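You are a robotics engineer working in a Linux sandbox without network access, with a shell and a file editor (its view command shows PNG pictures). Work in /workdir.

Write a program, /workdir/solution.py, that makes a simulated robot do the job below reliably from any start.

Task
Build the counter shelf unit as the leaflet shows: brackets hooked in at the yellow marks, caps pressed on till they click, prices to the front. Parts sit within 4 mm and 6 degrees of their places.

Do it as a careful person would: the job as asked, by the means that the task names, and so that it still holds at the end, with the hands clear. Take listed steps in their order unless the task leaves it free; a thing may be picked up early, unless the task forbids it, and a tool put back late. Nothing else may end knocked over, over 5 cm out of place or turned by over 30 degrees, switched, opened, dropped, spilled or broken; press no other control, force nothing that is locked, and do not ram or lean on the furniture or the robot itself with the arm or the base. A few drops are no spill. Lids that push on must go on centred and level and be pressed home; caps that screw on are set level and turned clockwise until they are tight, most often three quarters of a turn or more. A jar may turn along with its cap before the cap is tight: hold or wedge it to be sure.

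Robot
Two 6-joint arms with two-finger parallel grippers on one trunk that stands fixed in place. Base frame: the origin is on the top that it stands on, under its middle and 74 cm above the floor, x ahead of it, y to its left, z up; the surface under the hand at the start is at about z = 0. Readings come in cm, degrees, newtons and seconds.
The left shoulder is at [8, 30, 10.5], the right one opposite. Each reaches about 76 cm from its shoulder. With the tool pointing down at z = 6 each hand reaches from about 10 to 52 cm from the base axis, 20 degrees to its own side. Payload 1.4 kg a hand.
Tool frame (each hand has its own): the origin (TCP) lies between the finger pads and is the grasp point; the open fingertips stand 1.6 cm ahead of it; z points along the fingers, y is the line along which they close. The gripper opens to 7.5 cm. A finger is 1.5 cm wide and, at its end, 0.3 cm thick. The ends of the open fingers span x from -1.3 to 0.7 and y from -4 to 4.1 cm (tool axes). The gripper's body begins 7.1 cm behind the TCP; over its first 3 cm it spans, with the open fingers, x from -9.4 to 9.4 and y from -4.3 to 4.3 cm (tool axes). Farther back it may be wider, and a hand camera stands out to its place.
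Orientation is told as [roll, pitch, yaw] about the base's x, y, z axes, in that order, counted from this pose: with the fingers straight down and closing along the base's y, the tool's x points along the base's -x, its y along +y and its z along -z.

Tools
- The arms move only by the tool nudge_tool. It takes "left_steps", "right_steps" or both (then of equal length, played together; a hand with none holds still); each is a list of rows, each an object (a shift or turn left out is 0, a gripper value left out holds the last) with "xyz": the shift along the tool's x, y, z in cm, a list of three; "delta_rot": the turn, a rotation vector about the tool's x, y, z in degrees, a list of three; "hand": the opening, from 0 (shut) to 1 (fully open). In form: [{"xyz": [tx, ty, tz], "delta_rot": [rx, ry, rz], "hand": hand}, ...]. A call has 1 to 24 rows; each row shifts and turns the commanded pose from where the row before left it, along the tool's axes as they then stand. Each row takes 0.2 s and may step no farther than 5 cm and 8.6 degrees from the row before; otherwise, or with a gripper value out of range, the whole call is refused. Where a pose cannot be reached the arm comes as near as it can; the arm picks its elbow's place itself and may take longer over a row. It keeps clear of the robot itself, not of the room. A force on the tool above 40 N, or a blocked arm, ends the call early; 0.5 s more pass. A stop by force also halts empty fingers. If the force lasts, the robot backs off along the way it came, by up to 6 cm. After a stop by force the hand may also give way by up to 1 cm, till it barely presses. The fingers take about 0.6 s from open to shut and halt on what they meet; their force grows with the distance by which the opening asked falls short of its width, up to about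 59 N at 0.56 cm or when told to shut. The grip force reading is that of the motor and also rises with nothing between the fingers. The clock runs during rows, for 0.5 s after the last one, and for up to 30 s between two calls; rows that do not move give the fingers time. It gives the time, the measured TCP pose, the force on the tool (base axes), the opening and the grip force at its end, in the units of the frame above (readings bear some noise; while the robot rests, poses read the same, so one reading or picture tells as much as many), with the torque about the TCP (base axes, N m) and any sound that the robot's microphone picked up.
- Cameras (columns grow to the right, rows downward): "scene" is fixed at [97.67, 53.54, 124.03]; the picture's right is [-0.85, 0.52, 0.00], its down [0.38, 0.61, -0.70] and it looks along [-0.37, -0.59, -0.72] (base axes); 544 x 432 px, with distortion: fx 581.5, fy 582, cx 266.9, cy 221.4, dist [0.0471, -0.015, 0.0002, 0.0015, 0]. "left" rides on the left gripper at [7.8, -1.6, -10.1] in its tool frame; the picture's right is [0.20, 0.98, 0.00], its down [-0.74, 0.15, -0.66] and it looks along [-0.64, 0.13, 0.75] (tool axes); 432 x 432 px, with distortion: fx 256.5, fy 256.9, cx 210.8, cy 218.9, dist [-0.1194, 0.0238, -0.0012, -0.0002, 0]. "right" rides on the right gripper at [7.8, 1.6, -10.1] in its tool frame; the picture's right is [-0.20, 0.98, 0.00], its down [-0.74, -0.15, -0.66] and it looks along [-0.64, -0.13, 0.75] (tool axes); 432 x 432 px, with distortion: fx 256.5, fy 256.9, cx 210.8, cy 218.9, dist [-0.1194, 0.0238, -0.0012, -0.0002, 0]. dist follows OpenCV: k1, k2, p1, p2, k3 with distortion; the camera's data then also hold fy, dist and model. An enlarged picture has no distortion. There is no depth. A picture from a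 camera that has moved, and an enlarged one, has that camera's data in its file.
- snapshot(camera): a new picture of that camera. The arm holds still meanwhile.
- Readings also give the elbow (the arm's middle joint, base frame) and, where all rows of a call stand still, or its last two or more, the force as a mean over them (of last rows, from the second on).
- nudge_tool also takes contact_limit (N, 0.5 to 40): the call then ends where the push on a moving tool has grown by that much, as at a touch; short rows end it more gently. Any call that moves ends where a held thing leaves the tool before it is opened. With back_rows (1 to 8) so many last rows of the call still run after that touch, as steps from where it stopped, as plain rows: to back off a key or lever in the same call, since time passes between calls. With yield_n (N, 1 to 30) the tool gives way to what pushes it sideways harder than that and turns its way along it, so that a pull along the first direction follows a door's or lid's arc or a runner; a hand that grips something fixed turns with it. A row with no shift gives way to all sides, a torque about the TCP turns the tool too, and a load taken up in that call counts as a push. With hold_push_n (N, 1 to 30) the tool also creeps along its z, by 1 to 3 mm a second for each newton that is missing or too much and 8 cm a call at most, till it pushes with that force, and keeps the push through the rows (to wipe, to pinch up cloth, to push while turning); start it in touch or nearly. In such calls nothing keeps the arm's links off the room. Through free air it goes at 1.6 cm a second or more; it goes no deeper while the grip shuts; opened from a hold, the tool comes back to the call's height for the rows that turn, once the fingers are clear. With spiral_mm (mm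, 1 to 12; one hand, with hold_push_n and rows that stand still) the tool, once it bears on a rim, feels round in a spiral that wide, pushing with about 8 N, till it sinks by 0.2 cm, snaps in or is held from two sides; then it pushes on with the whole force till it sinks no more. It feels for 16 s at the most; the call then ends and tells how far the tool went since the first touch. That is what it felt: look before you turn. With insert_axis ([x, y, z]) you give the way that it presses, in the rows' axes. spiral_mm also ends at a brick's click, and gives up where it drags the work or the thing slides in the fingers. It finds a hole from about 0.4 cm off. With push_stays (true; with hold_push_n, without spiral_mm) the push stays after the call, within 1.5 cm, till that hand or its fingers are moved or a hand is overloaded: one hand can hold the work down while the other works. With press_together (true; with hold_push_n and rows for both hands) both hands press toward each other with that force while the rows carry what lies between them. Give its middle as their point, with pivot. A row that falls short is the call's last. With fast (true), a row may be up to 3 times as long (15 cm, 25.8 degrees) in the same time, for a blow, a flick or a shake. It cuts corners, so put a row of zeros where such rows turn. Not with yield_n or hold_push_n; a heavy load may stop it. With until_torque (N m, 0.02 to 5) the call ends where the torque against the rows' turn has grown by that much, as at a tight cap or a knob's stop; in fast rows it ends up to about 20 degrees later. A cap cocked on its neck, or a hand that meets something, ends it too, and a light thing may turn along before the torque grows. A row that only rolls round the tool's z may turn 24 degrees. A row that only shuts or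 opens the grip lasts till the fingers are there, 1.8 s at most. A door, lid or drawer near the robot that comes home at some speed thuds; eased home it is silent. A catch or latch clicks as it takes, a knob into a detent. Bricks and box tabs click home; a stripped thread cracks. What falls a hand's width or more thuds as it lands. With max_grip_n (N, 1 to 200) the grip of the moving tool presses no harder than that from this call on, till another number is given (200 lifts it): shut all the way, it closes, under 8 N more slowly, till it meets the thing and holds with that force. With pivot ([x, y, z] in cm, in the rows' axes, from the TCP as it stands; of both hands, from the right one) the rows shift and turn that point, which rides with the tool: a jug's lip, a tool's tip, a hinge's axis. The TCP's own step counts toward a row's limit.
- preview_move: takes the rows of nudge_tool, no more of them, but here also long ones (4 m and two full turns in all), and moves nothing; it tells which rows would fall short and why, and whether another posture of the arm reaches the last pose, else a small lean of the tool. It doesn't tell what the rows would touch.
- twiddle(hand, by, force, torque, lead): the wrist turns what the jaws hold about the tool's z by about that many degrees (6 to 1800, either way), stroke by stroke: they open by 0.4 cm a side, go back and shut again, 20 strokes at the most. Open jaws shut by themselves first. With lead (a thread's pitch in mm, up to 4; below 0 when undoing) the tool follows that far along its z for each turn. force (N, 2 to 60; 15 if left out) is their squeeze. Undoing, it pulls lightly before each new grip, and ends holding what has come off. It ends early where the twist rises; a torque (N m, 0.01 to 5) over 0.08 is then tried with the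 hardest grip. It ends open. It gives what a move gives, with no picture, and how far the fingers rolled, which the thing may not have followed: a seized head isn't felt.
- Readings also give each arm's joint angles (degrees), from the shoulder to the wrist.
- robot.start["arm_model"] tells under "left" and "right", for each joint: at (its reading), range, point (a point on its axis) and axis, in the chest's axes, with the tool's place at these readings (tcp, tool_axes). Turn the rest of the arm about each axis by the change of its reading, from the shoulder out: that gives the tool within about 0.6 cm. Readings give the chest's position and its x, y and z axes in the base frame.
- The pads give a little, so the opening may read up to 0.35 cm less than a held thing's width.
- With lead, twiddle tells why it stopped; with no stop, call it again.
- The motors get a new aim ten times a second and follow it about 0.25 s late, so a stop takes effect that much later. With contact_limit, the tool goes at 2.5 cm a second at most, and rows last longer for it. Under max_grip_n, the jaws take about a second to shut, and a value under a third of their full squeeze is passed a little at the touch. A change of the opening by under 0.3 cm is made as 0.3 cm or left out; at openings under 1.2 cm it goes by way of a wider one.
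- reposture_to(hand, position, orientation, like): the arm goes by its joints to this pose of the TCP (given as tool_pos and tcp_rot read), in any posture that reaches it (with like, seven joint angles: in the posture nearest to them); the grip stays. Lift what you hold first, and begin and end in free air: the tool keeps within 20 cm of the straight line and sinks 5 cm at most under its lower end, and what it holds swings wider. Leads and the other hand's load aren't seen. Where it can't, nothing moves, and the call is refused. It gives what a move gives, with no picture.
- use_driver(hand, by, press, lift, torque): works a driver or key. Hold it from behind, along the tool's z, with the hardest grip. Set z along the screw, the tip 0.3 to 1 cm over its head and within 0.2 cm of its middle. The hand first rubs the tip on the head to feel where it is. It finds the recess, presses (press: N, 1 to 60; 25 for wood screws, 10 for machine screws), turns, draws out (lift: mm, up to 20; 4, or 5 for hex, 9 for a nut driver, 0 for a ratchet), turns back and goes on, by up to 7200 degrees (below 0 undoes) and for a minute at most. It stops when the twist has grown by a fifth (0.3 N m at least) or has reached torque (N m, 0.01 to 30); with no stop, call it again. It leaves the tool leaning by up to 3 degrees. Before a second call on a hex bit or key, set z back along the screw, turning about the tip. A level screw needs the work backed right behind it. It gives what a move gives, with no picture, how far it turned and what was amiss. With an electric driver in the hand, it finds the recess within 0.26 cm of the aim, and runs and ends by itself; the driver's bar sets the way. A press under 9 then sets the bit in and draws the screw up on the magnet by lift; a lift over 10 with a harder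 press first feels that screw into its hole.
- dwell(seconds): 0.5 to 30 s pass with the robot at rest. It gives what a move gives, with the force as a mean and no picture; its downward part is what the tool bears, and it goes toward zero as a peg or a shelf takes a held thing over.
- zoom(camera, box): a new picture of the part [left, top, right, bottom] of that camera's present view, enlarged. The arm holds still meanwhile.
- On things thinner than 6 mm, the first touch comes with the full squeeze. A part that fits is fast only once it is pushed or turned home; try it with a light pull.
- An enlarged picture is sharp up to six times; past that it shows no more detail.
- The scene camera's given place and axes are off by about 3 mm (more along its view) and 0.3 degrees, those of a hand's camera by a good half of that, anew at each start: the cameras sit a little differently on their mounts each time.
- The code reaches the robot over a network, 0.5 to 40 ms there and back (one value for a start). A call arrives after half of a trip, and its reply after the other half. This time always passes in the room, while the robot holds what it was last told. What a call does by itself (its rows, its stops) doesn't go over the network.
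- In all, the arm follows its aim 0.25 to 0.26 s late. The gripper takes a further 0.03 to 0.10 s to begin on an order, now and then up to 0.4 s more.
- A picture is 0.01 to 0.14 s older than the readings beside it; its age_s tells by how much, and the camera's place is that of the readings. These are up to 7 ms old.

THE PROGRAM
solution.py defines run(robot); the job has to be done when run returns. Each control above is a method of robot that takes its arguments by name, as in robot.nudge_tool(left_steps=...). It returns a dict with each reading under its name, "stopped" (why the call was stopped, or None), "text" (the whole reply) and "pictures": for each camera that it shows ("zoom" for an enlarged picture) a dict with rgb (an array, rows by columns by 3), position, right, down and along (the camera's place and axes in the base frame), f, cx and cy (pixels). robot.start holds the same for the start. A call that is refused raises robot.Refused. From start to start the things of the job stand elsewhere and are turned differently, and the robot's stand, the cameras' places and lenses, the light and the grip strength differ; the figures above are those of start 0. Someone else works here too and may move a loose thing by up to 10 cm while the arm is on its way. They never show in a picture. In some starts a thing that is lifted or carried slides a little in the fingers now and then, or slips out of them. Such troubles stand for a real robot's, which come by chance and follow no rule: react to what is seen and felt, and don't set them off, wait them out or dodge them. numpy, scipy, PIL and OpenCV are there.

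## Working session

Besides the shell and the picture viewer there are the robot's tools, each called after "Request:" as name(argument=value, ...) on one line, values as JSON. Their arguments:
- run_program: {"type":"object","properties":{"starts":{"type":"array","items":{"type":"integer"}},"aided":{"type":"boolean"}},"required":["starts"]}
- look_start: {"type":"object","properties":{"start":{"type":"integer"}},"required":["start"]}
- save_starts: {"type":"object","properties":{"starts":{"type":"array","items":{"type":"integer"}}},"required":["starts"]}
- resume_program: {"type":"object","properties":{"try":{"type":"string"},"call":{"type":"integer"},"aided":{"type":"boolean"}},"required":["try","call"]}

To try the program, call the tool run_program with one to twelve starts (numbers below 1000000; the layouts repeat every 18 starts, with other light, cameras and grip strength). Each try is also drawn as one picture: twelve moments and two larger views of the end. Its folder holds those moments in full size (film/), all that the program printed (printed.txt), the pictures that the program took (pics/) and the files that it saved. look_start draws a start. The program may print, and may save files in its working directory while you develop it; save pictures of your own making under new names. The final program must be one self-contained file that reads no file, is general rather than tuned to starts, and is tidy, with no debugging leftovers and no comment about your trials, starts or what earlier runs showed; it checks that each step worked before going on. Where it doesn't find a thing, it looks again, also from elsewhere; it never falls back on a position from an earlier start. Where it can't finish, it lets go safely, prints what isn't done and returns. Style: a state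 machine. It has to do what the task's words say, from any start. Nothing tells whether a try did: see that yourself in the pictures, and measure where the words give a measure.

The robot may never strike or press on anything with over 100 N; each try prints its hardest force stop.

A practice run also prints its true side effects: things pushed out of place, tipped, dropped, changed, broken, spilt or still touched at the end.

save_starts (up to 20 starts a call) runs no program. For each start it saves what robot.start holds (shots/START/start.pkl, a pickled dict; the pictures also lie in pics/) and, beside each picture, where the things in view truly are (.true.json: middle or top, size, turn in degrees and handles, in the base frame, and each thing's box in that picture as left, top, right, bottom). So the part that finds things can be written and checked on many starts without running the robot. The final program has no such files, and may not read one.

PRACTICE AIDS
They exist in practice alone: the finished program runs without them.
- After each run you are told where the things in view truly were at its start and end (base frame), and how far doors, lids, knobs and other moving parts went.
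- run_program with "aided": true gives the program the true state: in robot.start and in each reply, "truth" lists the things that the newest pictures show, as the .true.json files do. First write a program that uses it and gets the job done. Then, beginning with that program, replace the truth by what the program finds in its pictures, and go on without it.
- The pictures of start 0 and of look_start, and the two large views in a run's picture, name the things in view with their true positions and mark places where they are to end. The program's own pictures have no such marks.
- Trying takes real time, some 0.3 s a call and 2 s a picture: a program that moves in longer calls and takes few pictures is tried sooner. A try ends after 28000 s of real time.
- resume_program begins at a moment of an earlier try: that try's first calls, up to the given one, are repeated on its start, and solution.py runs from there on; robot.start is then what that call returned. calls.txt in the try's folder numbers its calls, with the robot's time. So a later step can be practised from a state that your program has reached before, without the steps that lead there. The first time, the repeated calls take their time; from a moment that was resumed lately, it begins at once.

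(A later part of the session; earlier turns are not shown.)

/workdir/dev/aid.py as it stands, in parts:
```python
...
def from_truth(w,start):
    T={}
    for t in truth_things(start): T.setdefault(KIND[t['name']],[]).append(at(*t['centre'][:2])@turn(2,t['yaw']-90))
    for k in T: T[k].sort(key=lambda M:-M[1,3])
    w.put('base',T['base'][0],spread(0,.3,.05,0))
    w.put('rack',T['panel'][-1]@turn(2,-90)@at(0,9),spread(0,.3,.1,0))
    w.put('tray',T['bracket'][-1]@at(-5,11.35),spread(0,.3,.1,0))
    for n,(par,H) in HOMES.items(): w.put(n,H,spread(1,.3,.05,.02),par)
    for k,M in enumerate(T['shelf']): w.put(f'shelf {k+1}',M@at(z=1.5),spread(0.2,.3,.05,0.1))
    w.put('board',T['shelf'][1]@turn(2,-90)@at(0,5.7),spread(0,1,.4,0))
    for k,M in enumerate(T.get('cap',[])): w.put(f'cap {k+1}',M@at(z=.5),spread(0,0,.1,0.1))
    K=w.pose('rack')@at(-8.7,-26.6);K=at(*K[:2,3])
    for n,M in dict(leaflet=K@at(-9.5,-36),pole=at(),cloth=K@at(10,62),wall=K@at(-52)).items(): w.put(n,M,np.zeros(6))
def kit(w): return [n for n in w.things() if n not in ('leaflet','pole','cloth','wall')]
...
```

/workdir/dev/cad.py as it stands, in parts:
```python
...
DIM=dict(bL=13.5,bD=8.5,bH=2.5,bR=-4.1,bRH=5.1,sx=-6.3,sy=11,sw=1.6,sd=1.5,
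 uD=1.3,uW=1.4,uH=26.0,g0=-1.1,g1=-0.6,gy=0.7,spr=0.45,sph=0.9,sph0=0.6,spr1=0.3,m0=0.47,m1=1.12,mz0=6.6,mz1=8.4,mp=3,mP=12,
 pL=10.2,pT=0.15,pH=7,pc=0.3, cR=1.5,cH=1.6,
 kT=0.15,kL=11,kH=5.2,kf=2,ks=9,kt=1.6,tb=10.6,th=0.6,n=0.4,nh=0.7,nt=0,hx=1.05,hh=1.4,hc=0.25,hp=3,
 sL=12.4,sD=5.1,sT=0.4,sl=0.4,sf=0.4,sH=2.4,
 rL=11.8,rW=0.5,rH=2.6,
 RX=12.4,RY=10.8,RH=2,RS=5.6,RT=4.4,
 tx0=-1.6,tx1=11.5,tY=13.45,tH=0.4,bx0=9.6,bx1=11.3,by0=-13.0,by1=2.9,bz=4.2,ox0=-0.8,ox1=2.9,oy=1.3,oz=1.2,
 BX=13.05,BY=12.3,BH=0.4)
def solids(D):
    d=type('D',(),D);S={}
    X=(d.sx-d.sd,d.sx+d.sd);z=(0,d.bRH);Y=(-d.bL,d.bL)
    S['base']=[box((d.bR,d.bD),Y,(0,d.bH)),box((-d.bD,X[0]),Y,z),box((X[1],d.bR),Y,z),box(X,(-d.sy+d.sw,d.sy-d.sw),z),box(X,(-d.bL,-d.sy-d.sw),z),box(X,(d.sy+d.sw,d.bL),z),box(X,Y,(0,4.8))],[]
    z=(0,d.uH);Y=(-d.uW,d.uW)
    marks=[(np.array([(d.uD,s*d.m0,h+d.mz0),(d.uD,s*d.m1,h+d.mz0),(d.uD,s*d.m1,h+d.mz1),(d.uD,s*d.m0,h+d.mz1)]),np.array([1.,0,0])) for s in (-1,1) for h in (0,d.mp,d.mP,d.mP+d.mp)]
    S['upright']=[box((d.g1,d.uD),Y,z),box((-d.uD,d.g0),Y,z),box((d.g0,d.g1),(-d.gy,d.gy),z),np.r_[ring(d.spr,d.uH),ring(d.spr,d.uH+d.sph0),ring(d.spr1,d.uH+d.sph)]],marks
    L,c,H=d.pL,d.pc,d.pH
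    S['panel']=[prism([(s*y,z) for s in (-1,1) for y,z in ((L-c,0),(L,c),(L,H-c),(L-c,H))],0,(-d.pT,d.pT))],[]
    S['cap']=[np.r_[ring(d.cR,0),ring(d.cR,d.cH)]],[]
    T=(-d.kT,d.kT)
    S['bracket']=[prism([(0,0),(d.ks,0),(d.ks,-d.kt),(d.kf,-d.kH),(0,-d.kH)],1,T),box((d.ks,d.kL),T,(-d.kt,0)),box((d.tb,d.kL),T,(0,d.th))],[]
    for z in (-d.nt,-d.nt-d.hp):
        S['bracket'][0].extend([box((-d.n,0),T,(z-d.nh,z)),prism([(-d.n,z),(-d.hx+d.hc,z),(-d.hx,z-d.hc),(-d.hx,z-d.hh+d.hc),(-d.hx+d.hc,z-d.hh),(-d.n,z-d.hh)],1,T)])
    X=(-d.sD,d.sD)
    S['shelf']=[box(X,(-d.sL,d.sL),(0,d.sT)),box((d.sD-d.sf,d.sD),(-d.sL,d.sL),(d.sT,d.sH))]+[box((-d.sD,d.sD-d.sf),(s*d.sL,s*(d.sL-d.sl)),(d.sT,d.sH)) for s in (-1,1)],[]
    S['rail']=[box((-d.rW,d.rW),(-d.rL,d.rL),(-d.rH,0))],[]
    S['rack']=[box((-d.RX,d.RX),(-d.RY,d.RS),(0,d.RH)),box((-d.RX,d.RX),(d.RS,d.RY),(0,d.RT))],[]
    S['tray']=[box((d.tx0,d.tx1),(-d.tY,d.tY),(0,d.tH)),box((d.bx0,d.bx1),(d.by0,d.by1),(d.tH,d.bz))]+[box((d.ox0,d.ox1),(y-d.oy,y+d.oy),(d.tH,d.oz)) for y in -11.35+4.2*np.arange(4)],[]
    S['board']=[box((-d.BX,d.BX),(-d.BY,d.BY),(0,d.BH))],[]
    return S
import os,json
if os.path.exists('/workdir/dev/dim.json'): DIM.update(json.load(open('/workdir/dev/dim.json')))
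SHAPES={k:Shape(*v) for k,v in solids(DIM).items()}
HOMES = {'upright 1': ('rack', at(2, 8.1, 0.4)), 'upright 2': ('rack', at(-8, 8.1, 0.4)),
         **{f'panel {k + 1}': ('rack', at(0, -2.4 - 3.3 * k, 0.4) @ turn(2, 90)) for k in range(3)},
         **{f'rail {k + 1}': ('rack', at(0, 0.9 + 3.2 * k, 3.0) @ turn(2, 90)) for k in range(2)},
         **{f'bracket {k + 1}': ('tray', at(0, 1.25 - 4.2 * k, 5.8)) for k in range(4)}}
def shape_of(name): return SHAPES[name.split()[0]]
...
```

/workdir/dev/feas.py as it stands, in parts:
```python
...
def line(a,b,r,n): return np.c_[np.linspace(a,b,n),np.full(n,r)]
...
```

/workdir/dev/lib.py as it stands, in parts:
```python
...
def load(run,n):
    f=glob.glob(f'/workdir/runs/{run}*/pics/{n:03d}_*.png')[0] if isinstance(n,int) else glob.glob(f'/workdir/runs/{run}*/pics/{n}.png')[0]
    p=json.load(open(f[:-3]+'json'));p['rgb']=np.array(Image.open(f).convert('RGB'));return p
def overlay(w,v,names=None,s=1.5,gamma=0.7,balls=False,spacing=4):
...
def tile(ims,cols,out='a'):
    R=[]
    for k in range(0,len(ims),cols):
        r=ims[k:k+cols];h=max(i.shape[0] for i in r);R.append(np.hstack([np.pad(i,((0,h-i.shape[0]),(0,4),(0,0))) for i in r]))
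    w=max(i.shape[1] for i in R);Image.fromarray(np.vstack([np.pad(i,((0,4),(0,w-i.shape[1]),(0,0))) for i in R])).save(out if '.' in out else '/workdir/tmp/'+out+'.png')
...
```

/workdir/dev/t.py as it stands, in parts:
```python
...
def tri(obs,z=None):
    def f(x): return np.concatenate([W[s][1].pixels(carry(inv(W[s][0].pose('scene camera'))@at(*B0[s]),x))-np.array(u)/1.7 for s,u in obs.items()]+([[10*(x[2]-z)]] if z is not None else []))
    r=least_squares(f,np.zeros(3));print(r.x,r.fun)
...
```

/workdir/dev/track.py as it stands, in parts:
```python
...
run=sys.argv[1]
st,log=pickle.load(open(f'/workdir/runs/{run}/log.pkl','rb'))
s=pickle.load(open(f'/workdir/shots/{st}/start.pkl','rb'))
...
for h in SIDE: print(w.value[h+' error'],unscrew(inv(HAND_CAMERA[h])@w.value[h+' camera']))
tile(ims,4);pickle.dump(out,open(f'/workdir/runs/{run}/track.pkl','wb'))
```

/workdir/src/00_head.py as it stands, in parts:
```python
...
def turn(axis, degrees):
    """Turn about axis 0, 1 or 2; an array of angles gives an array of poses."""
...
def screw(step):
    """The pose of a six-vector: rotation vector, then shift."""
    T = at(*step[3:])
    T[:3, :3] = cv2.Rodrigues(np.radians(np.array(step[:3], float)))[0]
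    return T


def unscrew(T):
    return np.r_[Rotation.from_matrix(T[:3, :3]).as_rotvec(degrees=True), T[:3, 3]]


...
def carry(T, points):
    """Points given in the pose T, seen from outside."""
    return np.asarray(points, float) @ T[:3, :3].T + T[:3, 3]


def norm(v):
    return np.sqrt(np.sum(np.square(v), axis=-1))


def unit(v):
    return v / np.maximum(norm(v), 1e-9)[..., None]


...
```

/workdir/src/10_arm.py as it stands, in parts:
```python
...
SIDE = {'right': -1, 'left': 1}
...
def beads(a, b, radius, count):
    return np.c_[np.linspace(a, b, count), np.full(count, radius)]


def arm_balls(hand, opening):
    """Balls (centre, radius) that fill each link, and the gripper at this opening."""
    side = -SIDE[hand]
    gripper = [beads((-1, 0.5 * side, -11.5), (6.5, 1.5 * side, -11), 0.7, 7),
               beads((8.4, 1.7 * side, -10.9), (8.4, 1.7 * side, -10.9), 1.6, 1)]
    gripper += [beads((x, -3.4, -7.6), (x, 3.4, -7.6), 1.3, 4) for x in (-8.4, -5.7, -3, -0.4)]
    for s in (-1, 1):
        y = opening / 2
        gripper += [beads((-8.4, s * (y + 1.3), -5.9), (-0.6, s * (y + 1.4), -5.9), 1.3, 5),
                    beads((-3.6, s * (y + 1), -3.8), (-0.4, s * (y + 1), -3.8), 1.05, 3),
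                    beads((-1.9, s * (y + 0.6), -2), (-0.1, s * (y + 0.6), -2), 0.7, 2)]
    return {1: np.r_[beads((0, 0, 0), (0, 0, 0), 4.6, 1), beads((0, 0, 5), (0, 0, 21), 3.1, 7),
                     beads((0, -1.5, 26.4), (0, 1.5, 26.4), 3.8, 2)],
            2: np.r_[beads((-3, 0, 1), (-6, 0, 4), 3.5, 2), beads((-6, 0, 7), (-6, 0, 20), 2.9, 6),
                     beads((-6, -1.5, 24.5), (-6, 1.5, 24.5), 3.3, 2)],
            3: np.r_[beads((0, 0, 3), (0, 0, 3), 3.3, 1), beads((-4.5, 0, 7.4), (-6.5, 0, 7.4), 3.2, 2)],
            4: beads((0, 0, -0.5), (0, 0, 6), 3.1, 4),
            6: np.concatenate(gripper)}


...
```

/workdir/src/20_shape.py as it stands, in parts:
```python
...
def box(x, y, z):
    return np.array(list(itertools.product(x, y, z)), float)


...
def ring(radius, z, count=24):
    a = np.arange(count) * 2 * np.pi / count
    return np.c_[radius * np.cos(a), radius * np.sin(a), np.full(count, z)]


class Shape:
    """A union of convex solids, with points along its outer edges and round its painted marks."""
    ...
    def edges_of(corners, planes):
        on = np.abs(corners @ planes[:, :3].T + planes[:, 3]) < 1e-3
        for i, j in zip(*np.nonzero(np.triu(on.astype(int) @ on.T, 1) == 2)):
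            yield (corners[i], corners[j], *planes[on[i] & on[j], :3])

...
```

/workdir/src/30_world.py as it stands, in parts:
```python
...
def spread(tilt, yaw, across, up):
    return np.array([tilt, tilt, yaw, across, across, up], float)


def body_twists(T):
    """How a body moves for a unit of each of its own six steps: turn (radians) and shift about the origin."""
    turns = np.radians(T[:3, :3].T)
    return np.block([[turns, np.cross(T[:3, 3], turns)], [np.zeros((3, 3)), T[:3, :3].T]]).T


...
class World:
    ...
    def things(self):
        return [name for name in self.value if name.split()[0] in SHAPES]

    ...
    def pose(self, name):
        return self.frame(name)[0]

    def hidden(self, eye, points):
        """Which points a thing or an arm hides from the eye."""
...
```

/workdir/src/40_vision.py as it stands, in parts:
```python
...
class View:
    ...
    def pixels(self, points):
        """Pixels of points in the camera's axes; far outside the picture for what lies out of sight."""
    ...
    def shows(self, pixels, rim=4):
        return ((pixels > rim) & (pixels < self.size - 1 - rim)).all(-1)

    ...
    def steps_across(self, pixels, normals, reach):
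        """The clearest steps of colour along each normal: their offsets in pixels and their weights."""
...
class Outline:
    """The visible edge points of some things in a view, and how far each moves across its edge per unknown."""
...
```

View /workdir/tmp/a.png

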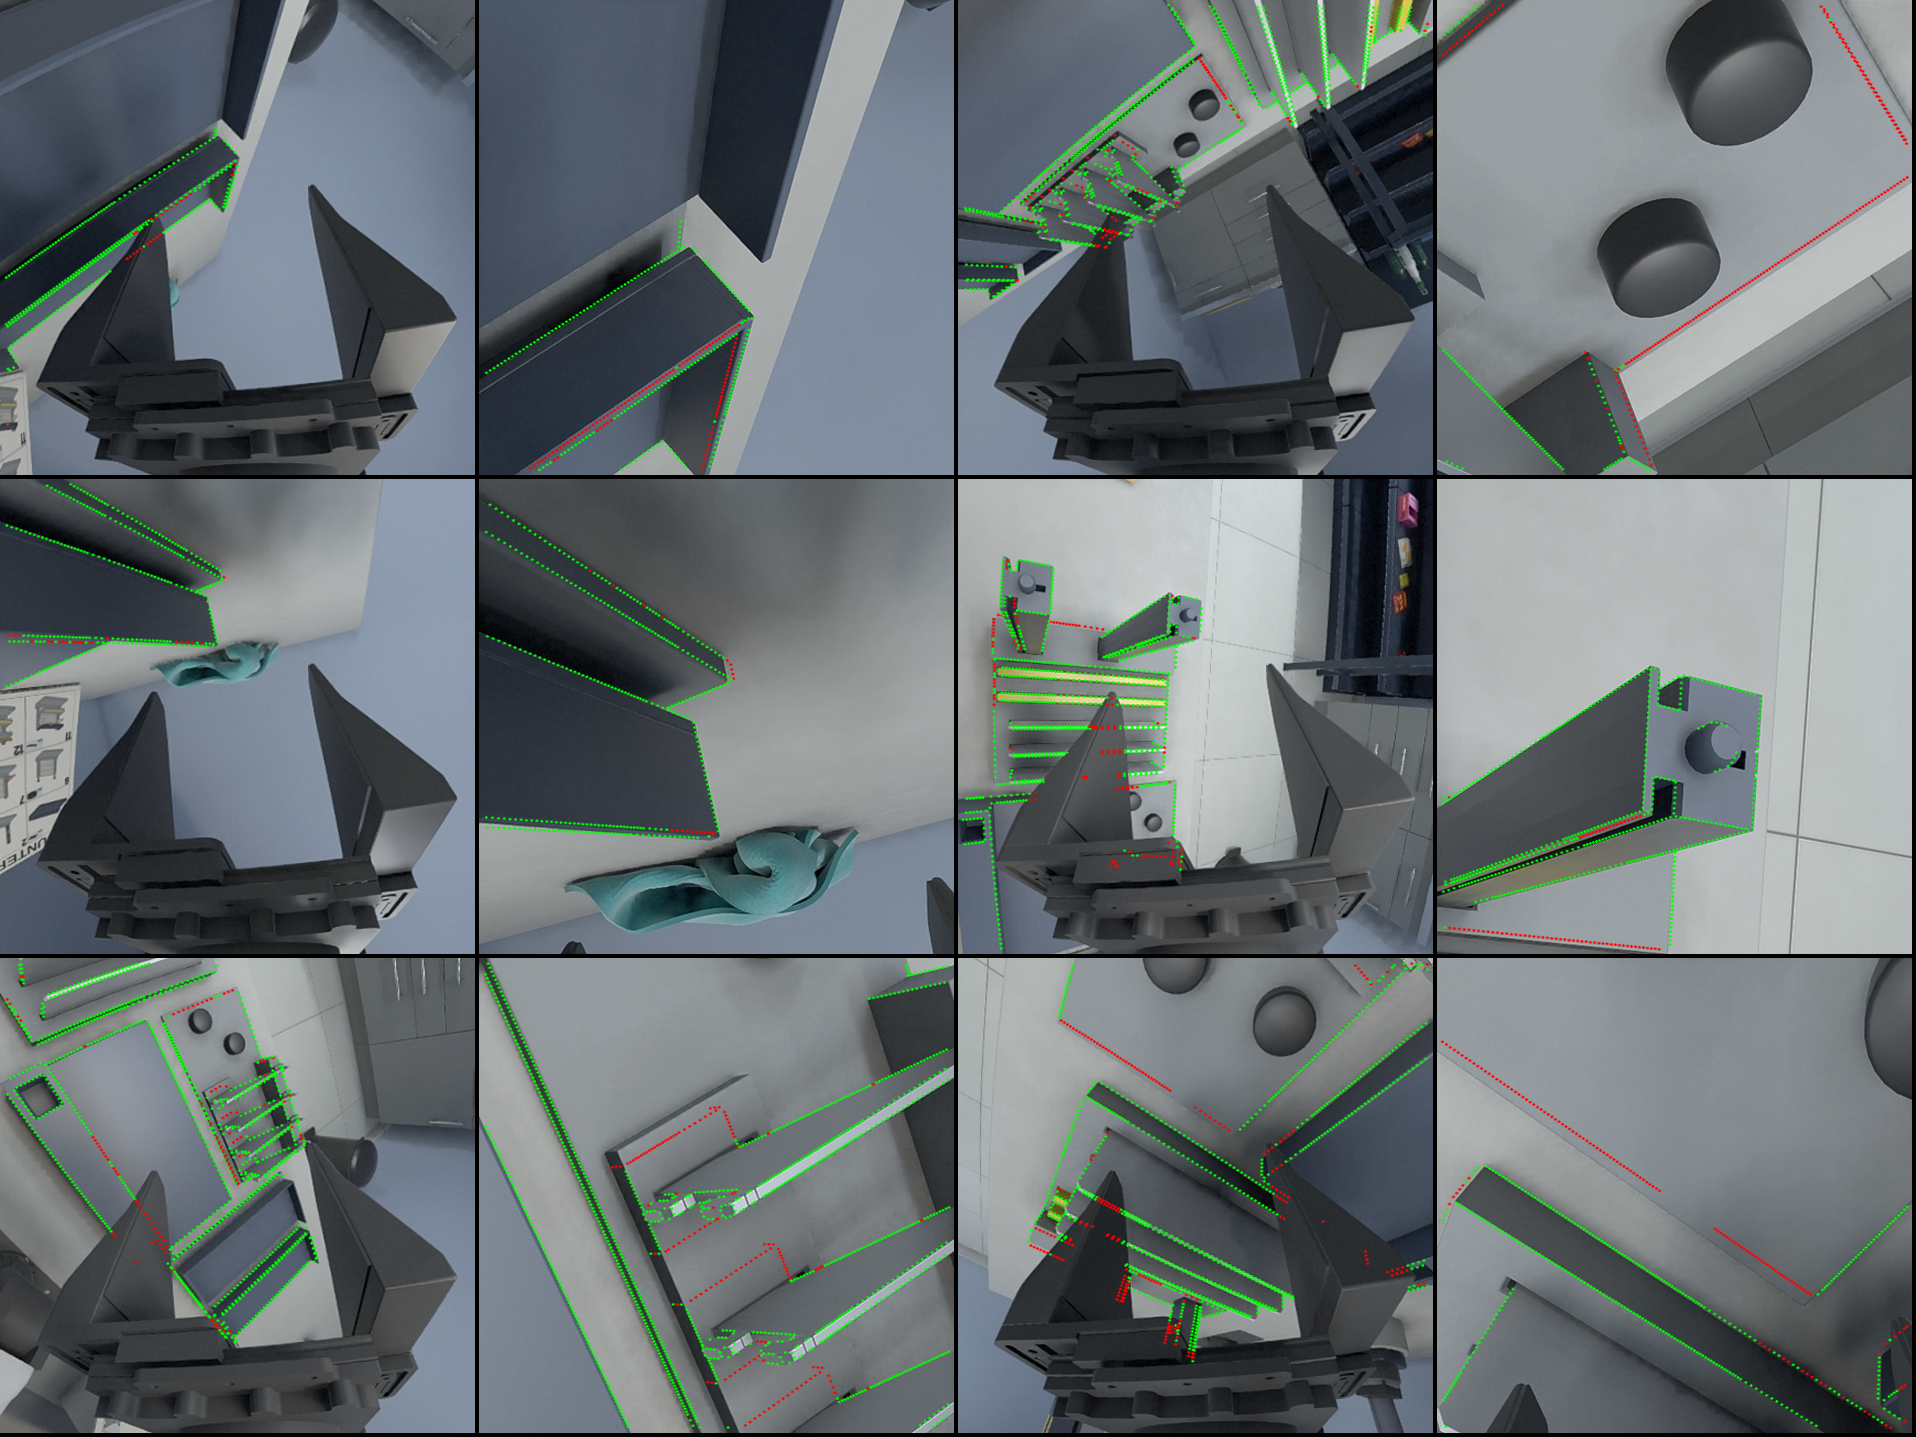

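```bash
cd /workdir/dev && python - <<'E'
s=open('cad.py').read()
s=s.replace("+[box((d.ox0,d.ox1),(y-d.oy,y+d.oy),(d.tH,d.oz)) for y in -11.35+4.2*np.arange(4)]","+[box((d.ox0,d.ox1),(d.oy0,d.oy1),(d.tH,d.oz))]+[box((d.cx0,d.cx1),(d.cy+4.2*k+s*d.c0,d.cy+4.2*k+s*d.c1),(d.bz,d.cz)) for k in range(4) for s in (-1,1)]")
s=s.replace("oy=1.3,","oy0=-13.2,oy1=3.2,cx0=9.7,cx1=11.2,cy=-11.35,c0=0.25,c1=0.55,cz=4.8,ty0=-13.45,ty1=13.8,").replace("(-d.tY,d.tY)","(d.ty0,d.ty1)").replace("tY=13.45,","").replace("ox1=2.9","ox1=3.3")
s=s.replace("S['rack']=[box((-d.RX,d.RX),(-d.RY,d.RS),(0,d.RH)),box((-d.RX,d.RX),(d.RS,d.RY),(0,d.RT))]","S['rack']=[box((-d.RX,d.RX),(-d.RY,d.RS),(0,d.RH)),box((-d.RX,d.RX),(d.RS,d.RY1),(0,d.RT))]").replace("RY=10.8","RY=10.8,RY1=11")
s=s.replace("g1=-0.6","g1=-0.42")
open('cad.py','w').write(s)
s=open('../src/10_arm.py').read()
s=s.replace("""(-0.1, s * (y + 0.6), -2), 0.7, 2)]""","""(-0.1, s * (y + 0.6), -2), 0.7, 2),
                    beads((-0.3, s * (y + 0.4), -1), (-0.1, s * (y + 0.2), 1.1), 0.55, 4)]""")
open('../src/10_arm.py','w').write(s)
E
cat > ba.py <<'E'
from aid import *
import lib,sys
def ends(D):
    out={}
    for k,(sol,marks) in solids(D).items():
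        E=[(a,b) for s in sol for a,b,_,_ in Shape.edges_of(s,np.unique(ConvexHull(s).equations.round(5),axis=0))]
        E+=[(a,b) for o,f in marks for a,b in zip(o,np.roll(o,1,0))];out[k]=np.array(E)
    return out
KEYS=list(DIM);nd=len(KEYS);D0=dict(DIM)
R=[]
for run,drop in (('009_start2',['cap 1']),('009_start5',['shelf 1']),('009_start3',['bracket 3','shelf 2'])):
    st,log=pickle.load(open(f'/workdir/runs/{run}/log.pkl','rb'));tr=pickle.load(open(f'/workdir/runs/{run}/track.pkl','rb'))
    w=tr[-1][2];G=[(w.pose('scene camera'),log[:8],tr[0][2])]+[(x.pose(log[k]['v'].camera),log[k:k+2],x) for k,a,x in tr if a>0.7]
    if run=='009_start5': drop=drop+['board']
    R.append([run,w,[list(g) for g in G],[n for n in kit(w) if n not in drop]])
for it,tol in enumerate([float(x) for x in sys.argv[1:]]):
    E0=ends(DIM);dE={k:np.zeros(E0[k].shape+(nd,)) for k in E0}
    for i,key in enumerate(KEYS):
        E1=ends({**DIM,key:DIM[key]+0.004})
        for k in E0: dE[k][...,i]=(E1[k]-E0[k])/0.004
    Hd=np.eye(nd)/0.2**2;gd=Hd@np.array([D0[k]-DIM[k] for k in KEYS]);keep=[];rs=[]
    for run,w,G,names in R:
        n=nd+6*len(names)+6*len(G);H=np.zeros((n,n));g=np.zeros(n)
        for i,nm in enumerate(names):
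            sg=spread(1e-3,3,1,1e-4) if nm in('base','rack','tray','board') else spread(3,1e-3 if nm[:3]=='cap' else 3,1,1)
            H[nd+6*i:nd+6*i+6,nd+6*i:nd+6*i+6]+=np.diag(sg**-2.)
        for c,(T,es,x) in enumerate(G):
            cs=nd+6*len(names)+6*c;H[cs:cs+6,cs:cs+6]+=np.eye(6)
            cam=es[0]['v'].camera;w.joints=es[0]['q']
            for h in SIDE:
                for k in(' error',' play'): w.value[h+k]=x.value[h+k]
            w.parent[cam]=None;w.value[cam]=T
            for e in es:
                v=e['v'];v.image=cv2.GaussianBlur(v.rgb.astype(np.float32),(0,0),0.7);o=Outline(w,v,names,8)
                if not len(o.points): continue
                pl,we=v.steps_across(o.pixels,o.normals,20);v.image=None;wd=np.hypot(0.7,tol*norm(o.pull));m=we*np.exp(-.5*(pl/wd[:,None])**2)
                r=pl[np.arange(len(pl)),m.argmax(1)];m=m.max(1);wt=m/(m+.25)/o.variance*np.where(norm(o.pull)>12,1,0.2);rs.append(np.c_[r/norm(o.pull),m][norm(o.pull)>20])
                mo=np.c_[np.cross(o.points,o.pull),o.pull]
                for i,nm in enumerate(names):
                    k=o.owner==i
                    if not k.any(): continue
                    P=w.pose(nm);kind=nm.split()[0];ab=E0[kind][o.edge[k]];X=carry(inv(P),o.points[k]);t=(norm(X-ab[:,0])/norm(ab[:,1]-ab[:,0]))[:,None,None]
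                    d=dE[kind][o.edge[k]];Jd=np.einsum('nc,ncd->nd',o.pull[k]@P[:3,:3],d[:,0]*(1-t)+d[:,1]*t)
                    J=np.c_[Jd,mo[k]@body_twists(P),-mo[k]@body_twists(T)];ix=np.r_[:nd,nd+6*i:nd+6*i+6,cs:cs+6]
                    H[np.ix_(ix,ix)]+=J.T@(J*wt[k,None]);g[ix]+=J.T@(wt[k]*r[k])
        A=np.linalg.solve(H[nd:,nd:],np.c_[H[nd:,:nd],g[nd:]]);Hd+=H[:nd,:nd]-H[:nd,nd:]@A[:,:-1];gd+=g[:nd]-H[:nd,nd:]@A[:,-1];keep.append((A,H))
    dd=np.linalg.solve(Hd,gd);rs=np.concatenate(rs);print(it,'met',(rs[:,1]>.15).mean(),'mad',np.median(np.abs(rs[rs[:,1]>.15,0])),'step',np.abs(dd).max())
    for k,x in zip(KEYS,dd): DIM[k]+=x
    SHAPES.update({k:Shape(*v) for k,v in solids(DIM).items()})
    for (run,w,G,names),(A,H) in zip(R,keep):
        x=(A[:,-1]-A[:,:-1]@dd).reshape(-1,6)
        for nm,s in zip(names,x): w.value[nm]=w.pose(nm)@screw(s) if w.parent[nm] is None else w.value[nm]
        if it==0:
            for nm in w.things(): w.value[nm]=w.pose(nm);w.parent[nm]=None
        for gg,s in zip(G,x[len(names):]): gg[0]=gg[0]@screw(s)
sd=np.sqrt(np.diag(np.linalg.inv(Hd)));print(' '.join('%s=%.3f%s'%(k,DIM[k],'?'*int(s>.02)) for k,s in zip(KEYS,sd)))
json.dump(DIM,open('dim.json','w'))
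for (run,w,G,names),(A,H) in zip(R,keep):
    print(run)
    for n in names:
        if run[-1]=='2' or n[:3] in('upr','she','cap'):
            par=HOMES.get(n,[{'she':'board','cap':'tray'}.get(n[:3])])[0];print(n,unscrew(inv(w.pose(par))@w.pose(n)@turn(2,-90*(n[:3] in('pan','rai','she')))))
    o=nd+6*len(names);pickle.dump((w,[(T,es[0]['v'].camera,es[0]['q'],es[0]['order'],H[o+6*c:o+6*c+6,o+6*c:o+6*c+6]) for c,(T,es,x) in enumerate(G)]),open(f'/workdir/runs/{run}/ba.pkl','wb'))
E
for r in 2 5 3; do python track.py 009_start$r | tail -2; done; time python ba.py .12 .1 .08 .06 .05 .04 .03 .03
```

```text
[-0.29  0.12 -1.24  1.03 -0.   -1.4   0.06  0.11  0.15  0.07 -0.    0.18 -0.09  0.22 -0.03 -0.  ] [ 0.16 -0.06 -0.11 -0.01 -0.17  0.06]
[ 0.13 -0.5   0.   -0.1   1.53  2.85  0.05  0.01  0.17  0.28  0.    0.35  0.    0.03  0.13 -0.  ] [-0.32 -0.14 -0.04 -0.09  0.12  0.06]
[ 0.03  0.05 -0.89  1.39 -1.58 -1.91  0.04  0.08 -0.01 -0.06 -0.    0.24 -0.06  0.11  0.24 -0.  ] [ 0.22  0.01  0.02 -0.2  -0.19  0.03]
[ 0.46 -0.88  1.52  1.1  -0.11  0.7   0.07 -0.15  0.44  0.42 -0.    0.11  0.11  0.08 -0.02  0.  ] [-0.15  0.04  0.   -0.    0.31 -0.08]
[ 0.94 -0.45 -0.3   0.15  1.01 -3.65  0.02  0.07  0.33  0.07 -0.    0.36 -0.02  0.01  0.22 -0.  ] [-0.03  0.16 -0.03  0.11 -0.15 -0.24]
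[ 0.02 -0.43 -1.41  0.32 -0.61  1.28  0.09  0.31  0.65 -0.04  0.    0.12 -0.1   0.02 -0.06  0.  ] [-0.15 -0.16 -0.22  0.02  0.33 -0.01]
0 met 0.9373360900273356 mad 0.04947980240529654 step 0.1266204947884169
1 met 0.9555783690796593 mad 0.03763004116149228 step 0.07513438050632079
2 met 0.955725486936525 mad 0.02122988443766563 step 0.07583911301478012
3 met 0.9469098305457444 mad 0.015966534086828847 step 0.08892274480912696
4 met 0.9481234683481565 mad 0.013000001192801158 step 0.04198271873546688
5 met 0.9415294830149205 mad 0.011073948926652819 step 0.04183784883209303
6 met 0.9308872435643022 mad 0.009897994915303042 step 0.03446503431939306
7 met 0.9356348261565617 mad 0.00923333177157354 step 0.030357003587043147
bL=13.452 bD=8.467 bH=2.519 bR=-3.999 bRH=5.048 sx=-6.177 sy=10.984 sw=1.588 sd=1.476 uD=1.301 uW=1.399 uH=25.995? g0=-0.964 g1=-0.561 gy=0.703 spr=0.444 sph=0.895? sph0=0.838 spr1=0.298? m0=0.475 m1=1.117 mz0=6.560? mz1=8.433? mp=3.002 mP=12.002 pL=10.191 pT=0.151 pH=6.998? pc=0.303 cR=1.458 cH=1.906 kT=0.152 kL=11.059 kH=5.148? kf=1.972? ks=8.978 kt=1.544 tb=10.580 th=0.603 n=0.390 nh=0.661 nt=-0.002 hx=1.031 hh=1.362 hc=0.186 hp=3.003 sL=12.391 sD=5.088 sT=0.193 sl=0.259 sf=0.085 sH=2.380 rL=11.776 rW=0.459 rH=2.600? RX=12.481 RY=10.522? RY1=10.673? RH=1.975 RS=5.649? RT=3.990 tx0=-1.625? tx1=11.533? tH=0.456 bx0=9.559? bx1=11.357? by0=-13.035? by1=2.950? bz=4.158 ox0=-0.824? ox1=3.278? oy0=-13.038? oy1=2.946? cx0=9.573? cx1=11.348? cy=-11.429? c0=0.230 c1=0.588 cz=4.960 ty0=-13.241? ty1=13.748? oz=1.260 BX=12.971 BY=12.296 BH=0.523
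009_start2
base [ -0.     0.    -0.01  27.7  -26.64   0.  ]
rack [-0.   -0.    0.05 36.4  -0.21 -0.  ]
tray [  0.    -0.     0.    40.85 -26.89  -0.  ]
upright 1 [ 0.04 -0.05 -0.08  2.    8.27  0.39]
upright 2 [ 0.05 -0.04 -0.17 -7.99  8.28  0.38]
panel 1 [ 0.16 -0.   -0.04 -0.02 -2.22  0.37]
panel 2 [-0.2  -0.04 -0.09 -0.03 -5.56  0.37]
panel 3 [ 0.1  -0.03  0.01 -0.01 -8.83  0.37]
rail 1 [-0.61 -0.02  0.13 -0.    1.09  2.97]
rail 2 [ 0.04 -0.03 -0.01 -0.    4.27  2.97]
bracket 1 [-0.01  0.05  0.08 -0.01  1.16  5.77]
bracket 2 [ 0.02  0.06  0.09 -0.   -3.04  5.77]
bracket 3 [-0.05  0.02  0.06 -0.   -7.24  5.77]
bracket 4 [ -0.08   0.08  -0.05   0.01 -11.45   5.75]
shelf 1 [-0.75 -0.03  0.08 -0.    6.28  1.43]
shelf 2 [-0.45 -0.04  0.08  0.   -6.1   1.4 ]
board [  0.    -0.    -0.03  35.63 -55.78   0.  ]
cap 2 [-0.18  1.16 -0.    6.93  6.76 -0.01]
009_start5
upright 1 [ 0.03 -0.07 -0.08  2.01  8.29  0.39]
upright 2 [ 0.02 -0.07  0.14 -7.99  8.28  0.38]
shelf 2 [-0.46 -0.07 -0.58 -0.25 -5.51  1.4 ]
cap 1 [ 0.06  1.65  0.2   2.92 11.26 -0.02]
cap 2 [  1.32   1.05 132.19   7.63   5.75  -0.02]
009_start3
upright 1 [-0.21  0.06 -0.02  1.96  8.23  0.46]
upright 2 [ 1.8  -3.56 -0.41 -7.68  8.42  0.46]
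shelf 1 [-0.5   0.01 -0.04  0.02  6.29  1.42]
cap 1 [-0.03  8.77 46.89  4.7  12.52  0.07]
cap 2 [  1.78   0.59 122.85  -1.2    6.39   0.02]
real	1m27.515s
user	1m26.602s
sys	0m0.884s
```

```bash
cd /workdir/dev && cat > vw.py <<'E'
from aid import *
ALL=[]
for run in ('009_start2','009_start5','009_start3'):
    st,log=pickle.load(open(f'/workdir/runs/{run}/log.pkl','rb'));w,G=pickle.load(open(f'/workdir/runs/{run}/ba.pkl','rb'))
    for e in log:
        for T,cam,q,o,H in G:
            if cam==e['v'].camera and all((q[h]==e['q'][h]).all() for h in SIDE): ALL.append((w,T,e))
def setv(w,T,e): w.joints=e['q'];w.value[e['v'].camera]=T;w.parent[e['v'].camera]=None;e['v'].image=cv2.GaussianBlur(e['v'].rgb.astype(np.float32),(0,0),0.7)
def best(names,X,nrm,n=3):
    C=[]
    for w,T,e in ALL:
        for nm in names:
            P=w.pose(nm);x=carry(inv(T)@P,X);v=e['v']
            if not v.shows(v.pixels(x),20): continue
            c=unit(carry(inv(P),T[:3,3])-X)@nrm
            if c>0: C.append((v.focal[0]/x[2]*c*c,w,T,e,nm))
    C.sort(key=lambda c:-c[0]);out=[]
    for s,w,T,e,nm in C:
        w.joints=e['q']
        if not w.hidden(T[:3,3],carry(w.pose(nm),[np.array(X)+0.1*np.array(nrm)]))[0]: out.append((w,T,e,nm))
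        if len(out)==n: break
    return out
def rect(v,M,o,a,b,ra,rb,s=100,gamma=0.6,step=0.5):
    A=np.arange(ra[0],ra[1],1/s);B=np.arange(rb[1],rb[0],-1/s)
    u=v.pixels(carry(M,np.array(o)+A[None,:,None]*np.array(a)+B[:,None,None]*np.array(b))).astype(np.float32)
    im=cv2.remap(v.rgb,u[...,0],u[...,1],cv2.INTER_CUBIC);im=(255*(im/max(np.percentile(im,99),1)).clip(0,1)**gamma).astype(np.uint8)
    for x0 in np.arange(np.ceil(ra[0]/step)*step,ra[1],step):
        for y0 in np.arange(np.ceil(rb[0]/step)*step,rb[1],step):
            x,y=int(round((x0-ra[0])*s)),int(round((rb[1]-y0)*s));k=4 if x0%1==0 and y0%1==0 else 2
            cv2.line(im,(x-k,y),(x+k,y),(255,0,0));cv2.line(im,(x,y-k),(x,y+k),(255,0,0))
    for x0 in np.arange(np.ceil(ra[0]),ra[1]): cv2.putText(im,'%d'%x0,(int((x0-ra[0])*s)-4,12),0,0.4,(0,255,0))
    for y0 in np.arange(np.ceil(rb[0]),rb[1]): cv2.putText(im,'%d'%y0,(0,int((rb[1]-y0)*s)+4),0,0.4,(0,255,0))
    return im
def faces(names,o,a,b,ra,rb,n=2,s=100):
    X=np.array(o)+np.mean(ra)*np.array(a)+np.mean(rb)*np.array(b)
    return [rect(e['v'],inv(T)@w.pose(nm),o,a,b,ra,rb,s) for w,T,e,nm in best(names,X,np.cross(a,b),n)]
ex,ey,ez=np.eye(3)
E
cat > t.py <<'E'
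from vw import *
U=['upright 1','upright 2']
ims=faces(U,(0,0,26),ex,ey,(-1.9,1.9),(-1.9,1.9),3)+faces(U,(1.3,0,0),ey,ez,(-1.9,1.9),(20,24),2)
ims+=faces(U,(0,-1.4,0),ex,ez,(-1.9,1.9),(23.5,27.3),2)+faces(U,(0,1.4,0),-ex,ez,(-1.9,1.9),(23.5,27.3),1)+faces(['base'],(0,0,5.05),ex,ey,(-8.7,-3.8),(9,13.7),1,80)+faces(['base'],(0,0,5.05),ex,ey,(-8.7,-3.8),(-13.7,-9),1,80)
for nms,X,n in ((['shelf 2','shelf 1'],(5,12.3,2.4),ez),(['shelf 2'],(5,-12.3,2.4),ez),(['shelf 2'],(-5.2,12,0),-ex),(['cap 2'],(0,0,2),ez),(['base'],(8.5,-13.5,2.6),ez)):
    for w,T,e,nm in best(nms,np.array(X),n,1): setv(w,T,e);ims.append(overlay(w,e['v'],[nm],0.9,0.5,spacing=16))
tile(ims,5)
E
python t.py
```

```text
(no output)
```

View /workdir/tmp/a.png

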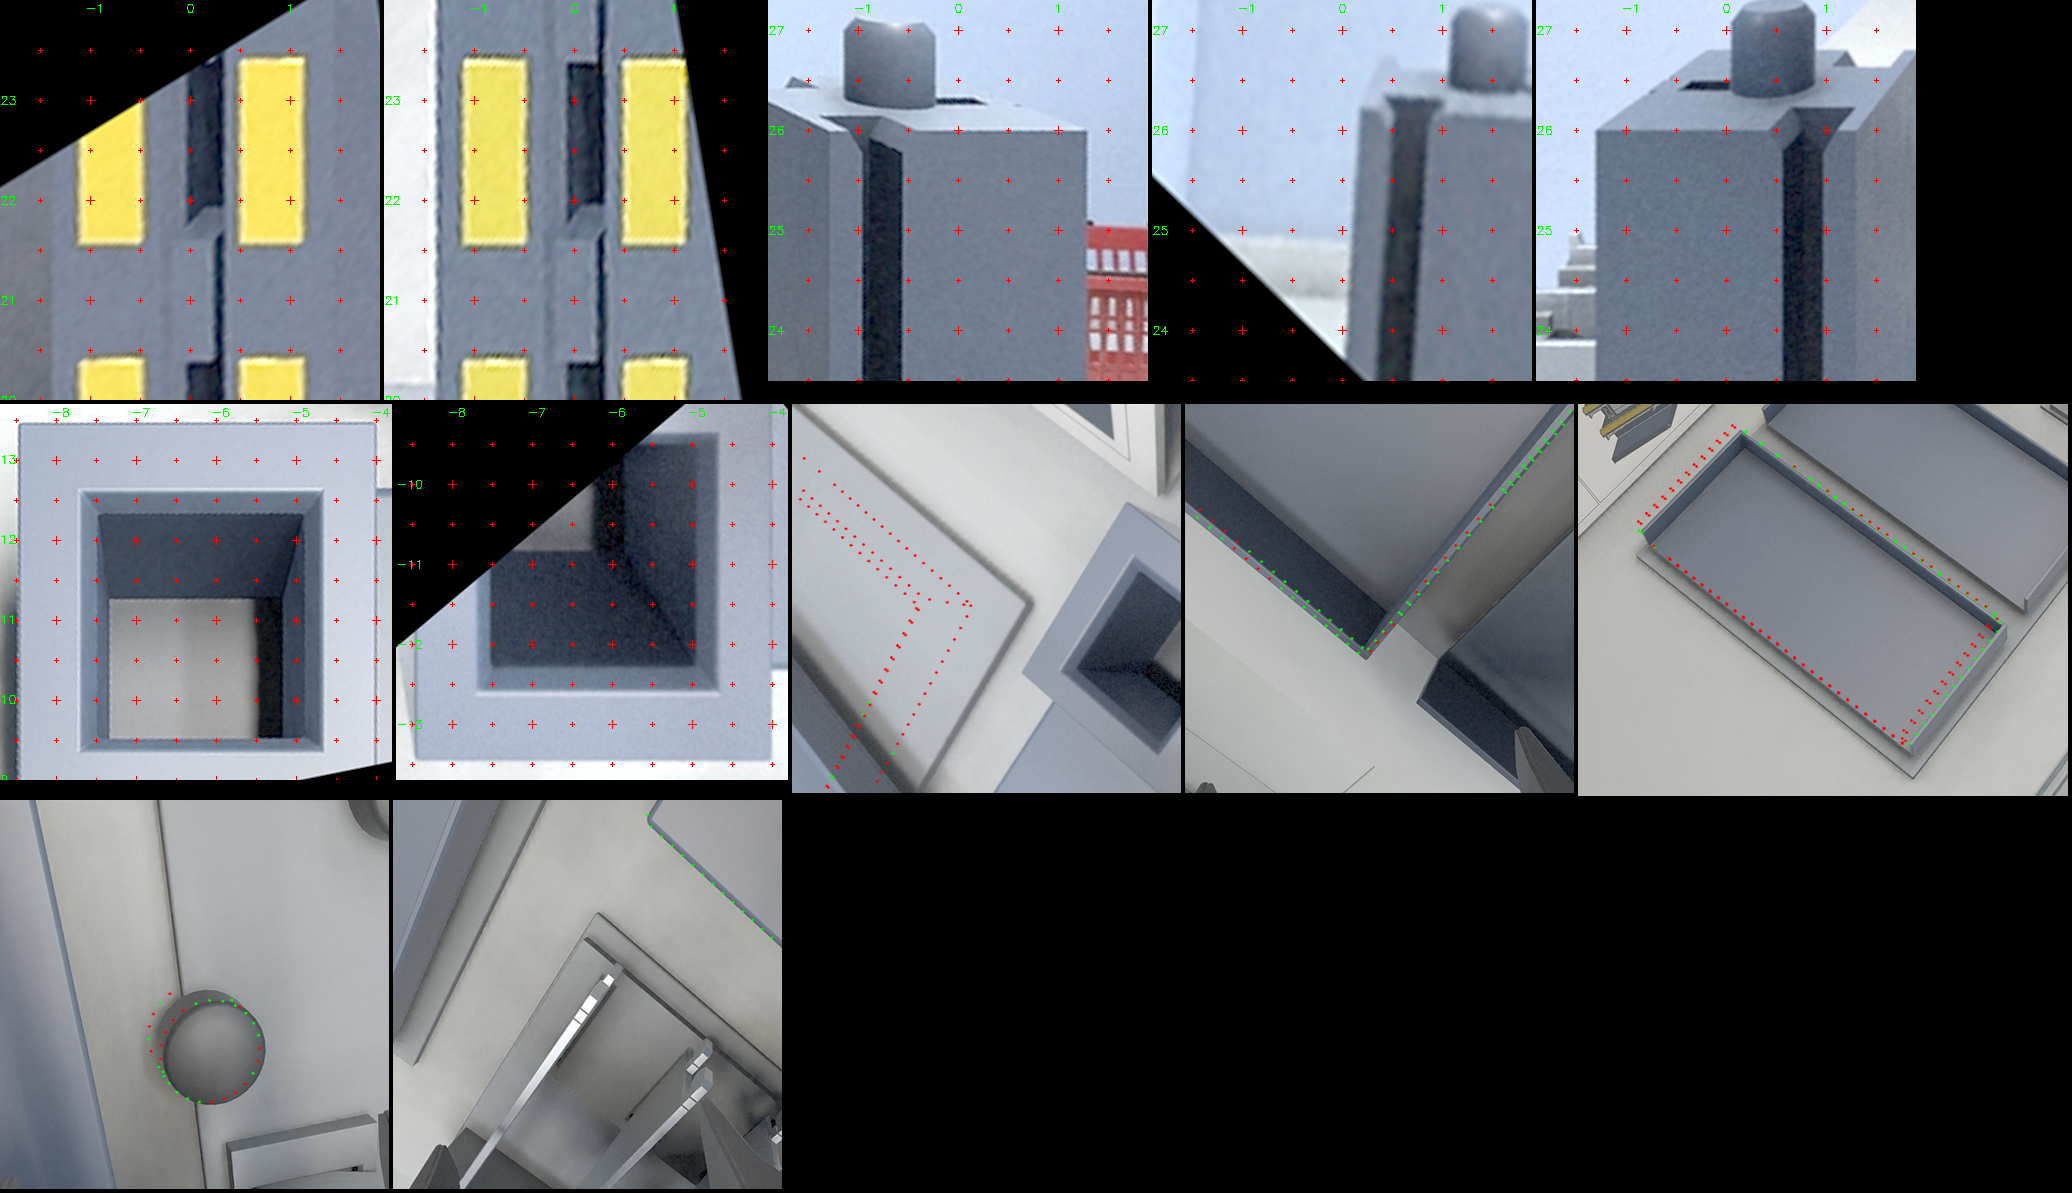

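```bash
cd /workdir/dev && python - <<'E'
import json
d=json.load(open('dim.json'));d.update(sf=0.3,sl=0.25,sT=0.2,cH=1.6,cR=1.5,tH=0.5,BH=0.5,sph0=0.75,cr=0.12);json.dump(d,open('dim.json','w'))
s=open('cad.py').read()
s=s.replace("np.r_[ring(d.cR,0),ring(d.cR,d.cH)]","np.r_[ring(d.cR,0),ring(d.cR,d.cH)]")
s=s.replace("at(2, 8.1, 0.4)","at(2, 8.28, 0.4)").replace("at(-8, 8.1, 0.4)","at(-8, 8.28, 0.4)").replace("-2.4 - 3.3","-2.23 - 3.3").replace("0.9 + 3.2","1.08 + 3.2").replace("1.25 - 4.2","1.16 - 4.2")
open('cad.py','w').write(s)
s=open('aid.py').read()
s=s.replace("M@at(z=.5),spread(0,0,.1,0.1)","M@at(z=.5),spread(0,0,.1,0)").replace("M@at(z=1.5)","M@at(z=1.45)").replace("at(0,5.7)","at(0,6.2)")
open('aid.py','w').write(s)
s=open('ba.py').read()
s=s.replace("else spread(3,1e-3 if nm[:3]=='cap' else 3,1,1)","else spread(1e-3,1e-3,1,1e-4) if nm[:3]=='cap' else spread(3,3,1,1)").replace("('009_start2',['cap 1'])","('009_start2',['cap 1'])").replace("['shelf 1'])","['shelf 1','shelf 2'])").replace("['bracket 3','shelf 2']","['bracket 3','shelf 2','upright 2']")
open('ba.py','w').write(s)
E
for r in 2 5 3; do python track.py 009_start$r | tail -2; done;  python ba.py .08 .06 .05 .04 .03 .03 .02 .02 .02 .02
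cat > t.py <<'E'
from vw import *
ALL[:]=[a for a in ALL if a[0] is ALL[0][0]]
U=['shelf 1','shelf 2']
ims=faces(U,(0,0,2.4),ex,ey,(2,5.8),(9.2,13),2)+faces(U,(0,0,2.4),ex,ey,(2,5.8),(-13,-9.2),2)+faces(U,(-5.1,0,0),-ey,ez,(9,12.8),(-1.2,2.8),1)+faces(U,(5.1,0,0),ey,ez,(9,12.8),(-1.2,2.8),2)+faces(U,(5.1,0,0),ey,ez,(-12.8,-9),(-1.2,2.8),2)+faces(U,(0,12.4,0),-ex,ez,(-6,6),(-1.6,2.8),2,60)
ims+=faces(['bracket 1','bracket 2'],(0,.15,0),-ex,ez,(-2.5,1.5),(-5.5,.5),1,80)+faces(['bracket 4'],(0,-.15,0),ex,ez,(-1.5,2.5),(-5.5,.5),1,80)
tile(ims,5)
E
python t.py
```

```text
[-0.23 -0.06 -0.28  0.52  0.25 -1.34  0.04 -0.01  0.42  0.12 -0.    0.25 -0.02  0.26  0.08  0.  ] [ 0.3   0.01 -0.03 -0.02 -0.17  0.09]
[ 0.02 -0.53  0.79 -0.48  1.36  2.84  0.03 -0.1   0.36  0.03 -0.    0.44  0.06 -0.04  0.17 -0.  ] [-0.38 -0.24 -0.11 -0.07  0.06  0.17]
[-0.22 -0.18  0.18  1.14 -1.89 -2.15  0.03 -0.05  0.   -0.32 -0.    0.34  0.01  0.12  0.25 -0.  ] [ 0.16 -0.05 -0.03 -0.15 -0.14  0.13]
[ 0.28 -0.79  1.3   1.09 -0.23  0.49  0.05 -0.06 -0.1   0.44  0.    0.32  0.09  0.08 -0.14  0.  ] [-0.24 -0.02 -0.1   0.03  0.24  0.13]
[ 0.88 -0.3   0.06  0.03  0.87 -3.71  0.05  0.05  0.14 -0.02 -0.    0.05  0.   -0.    0.18 -0.  ] [ 0.    0.12 -0.03  0.08 -0.12 -0.21]
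[-0.13 -0.11 -0.15  0.24 -0.91  1.15  0.07  0.13  0.36 -0.11 -0.   -0.12 -0.01  0.02  0.07 -0.  ] [-0.08 -0.23 -0.35 -0.05  0.29  0.  ]
0 met 0.907108627294822 mad 0.029404842500959608 step 0.1014649061475579
1 met 0.9116993248806191 mad 0.017631893498831697 step 0.053837353126971646
2 met 0.9164246177453828 mad 0.014180266067429637 step 0.054639061894942574
3 met 0.9130578058492379 mad 0.012031696626902892 step 0.027924817683612824
4 met 0.9014484404575756 mad 0.010694983271115807 step 0.014402919046156072
5 met 0.9048632426164654 mad 0.009986489691535368 step 0.010327899842122693
6 met 0.8833565174699288 mad 0.009311550698681437 step 0.012373064651540741
7 met 0.8889434353351879 mad 0.009108954242635485 step 0.012981866234200034
8 met 0.8917967950903511 mad 0.008955893700728884 step 0.01352121040955409
9 met 0.8944983553753975 mad 0.00885643424421642 step 0.013140701852825627
bL=13.443 bD=8.465 bH=2.529 bR=-3.999 bRH=5.051 sx=-6.178 sy=10.977 sw=1.586 sd=1.479 uD=1.302 uW=1.400 uH=25.981? g0=-0.961 g1=-0.568 gy=0.706 spr=0.441 sph=0.895? sph0=0.869 spr1=0.298? m0=0.472 m1=1.118 mz0=6.561? mz1=8.439? mp=3.001 mP=11.993 pL=10.193 pT=0.152 pH=6.997? pc=0.309 cR=1.458 cH=1.419 kT=0.154 kL=11.055 kH=5.147? kf=1.969? ks=8.968 kt=1.542 tb=10.573 th=0.609 n=0.392 nh=0.661 nt=-0.000 hx=1.032 hh=1.361 hc=0.186 hp=2.999 sL=12.392 sD=5.073 sT=0.170 sl=0.259 sf=0.062 sH=2.371 rL=11.783 rW=0.459 rH=2.600? RX=12.488 RY=10.527? RY1=10.667? RH=1.990 RS=5.660? RT=3.976 tx0=-1.616? tx1=11.560? tH=0.476 bx0=9.569? bx1=11.370? by0=-13.033? by1=2.944? bz=4.179 ox0=-0.814? ox1=3.202? oy0=-13.028? oy1=2.943? cx0=9.573? cx1=11.355? cy=-11.446? c0=0.238 c1=0.595 cz=4.982 ty0=-13.220? ty1=13.740? oz=1.274 BX=12.987 BY=12.230 BH=0.528 cr=0.120?
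009_start2
base [ -0.    -0.    -0.05  27.69 -26.7    0.  ]
rack [-0.   -0.   -0.02 36.42 -0.28 -0.  ]
tray [  0.     0.    -0.05  40.84 -26.97  -0.  ]
upright 1 [ 0.02 -0.07  0.18  2.02  8.26  0.42]
upright 2 [-0.01 -0.07 -0.07 -7.97  8.27  0.42]
panel 1 [ 0.16 -0.04 -0.04 -0.01 -2.23  0.37]
panel 2 [-0.15 -0.04 -0.07 -0.02 -5.56  0.38]
panel 3 [ 0.   -0.08  0.03 -0.   -8.84  0.38]
rail 1 [-0.73 -0.07  0.15  0.01  1.1   2.98]
rail 2 [ 0.22 -0.01  0.    0.01  4.26  2.97]
bracket 1 [ 0.06  0.05 -0.    0.01  1.16  5.78]
bracket 2 [ 0.01  0.07 -0.02  0.   -3.03  5.79]
bracket 3 [-0.02  0.05 -0.07  0.   -7.23  5.78]
bracket 4 [ -0.09   0.05  -0.09   0.01 -11.44   5.77]
shelf 1 [-0.73 -0.07  0.08  0.    6.24  1.45]
shelf 2 [-0.58 -0.09  0.09  0.01 -6.14  1.43]
board [  0.    -0.    -0.08  35.59 -55.78   0.  ]
cap 2 [-0.   -0.    0.05  6.95  6.79  0.5 ]
009_start5
upright 1 [ 0.08 -0.15  0.06  2.02  8.29  0.42]
upright 2 [ 0.07 -0.12  0.14 -7.99  8.28  0.4 ]
cap 1 [-0.    0.    0.37  2.95 11.26  0.5 ]
cap 2 [  0.     0.   132.37   7.67   5.75   0.5 ]
009_start3
upright 1 [-0.   -0.1  -0.02  2.01  8.25  0.43]
shelf 1 [-0.65 -0.08  0.   -0.    6.24  1.44]
cap 1 [-0.    0.   46.79  4.75 12.35  0.5 ]
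cap 2 [  0.     0.   122.79  -1.14   6.36   0.5 ]
```

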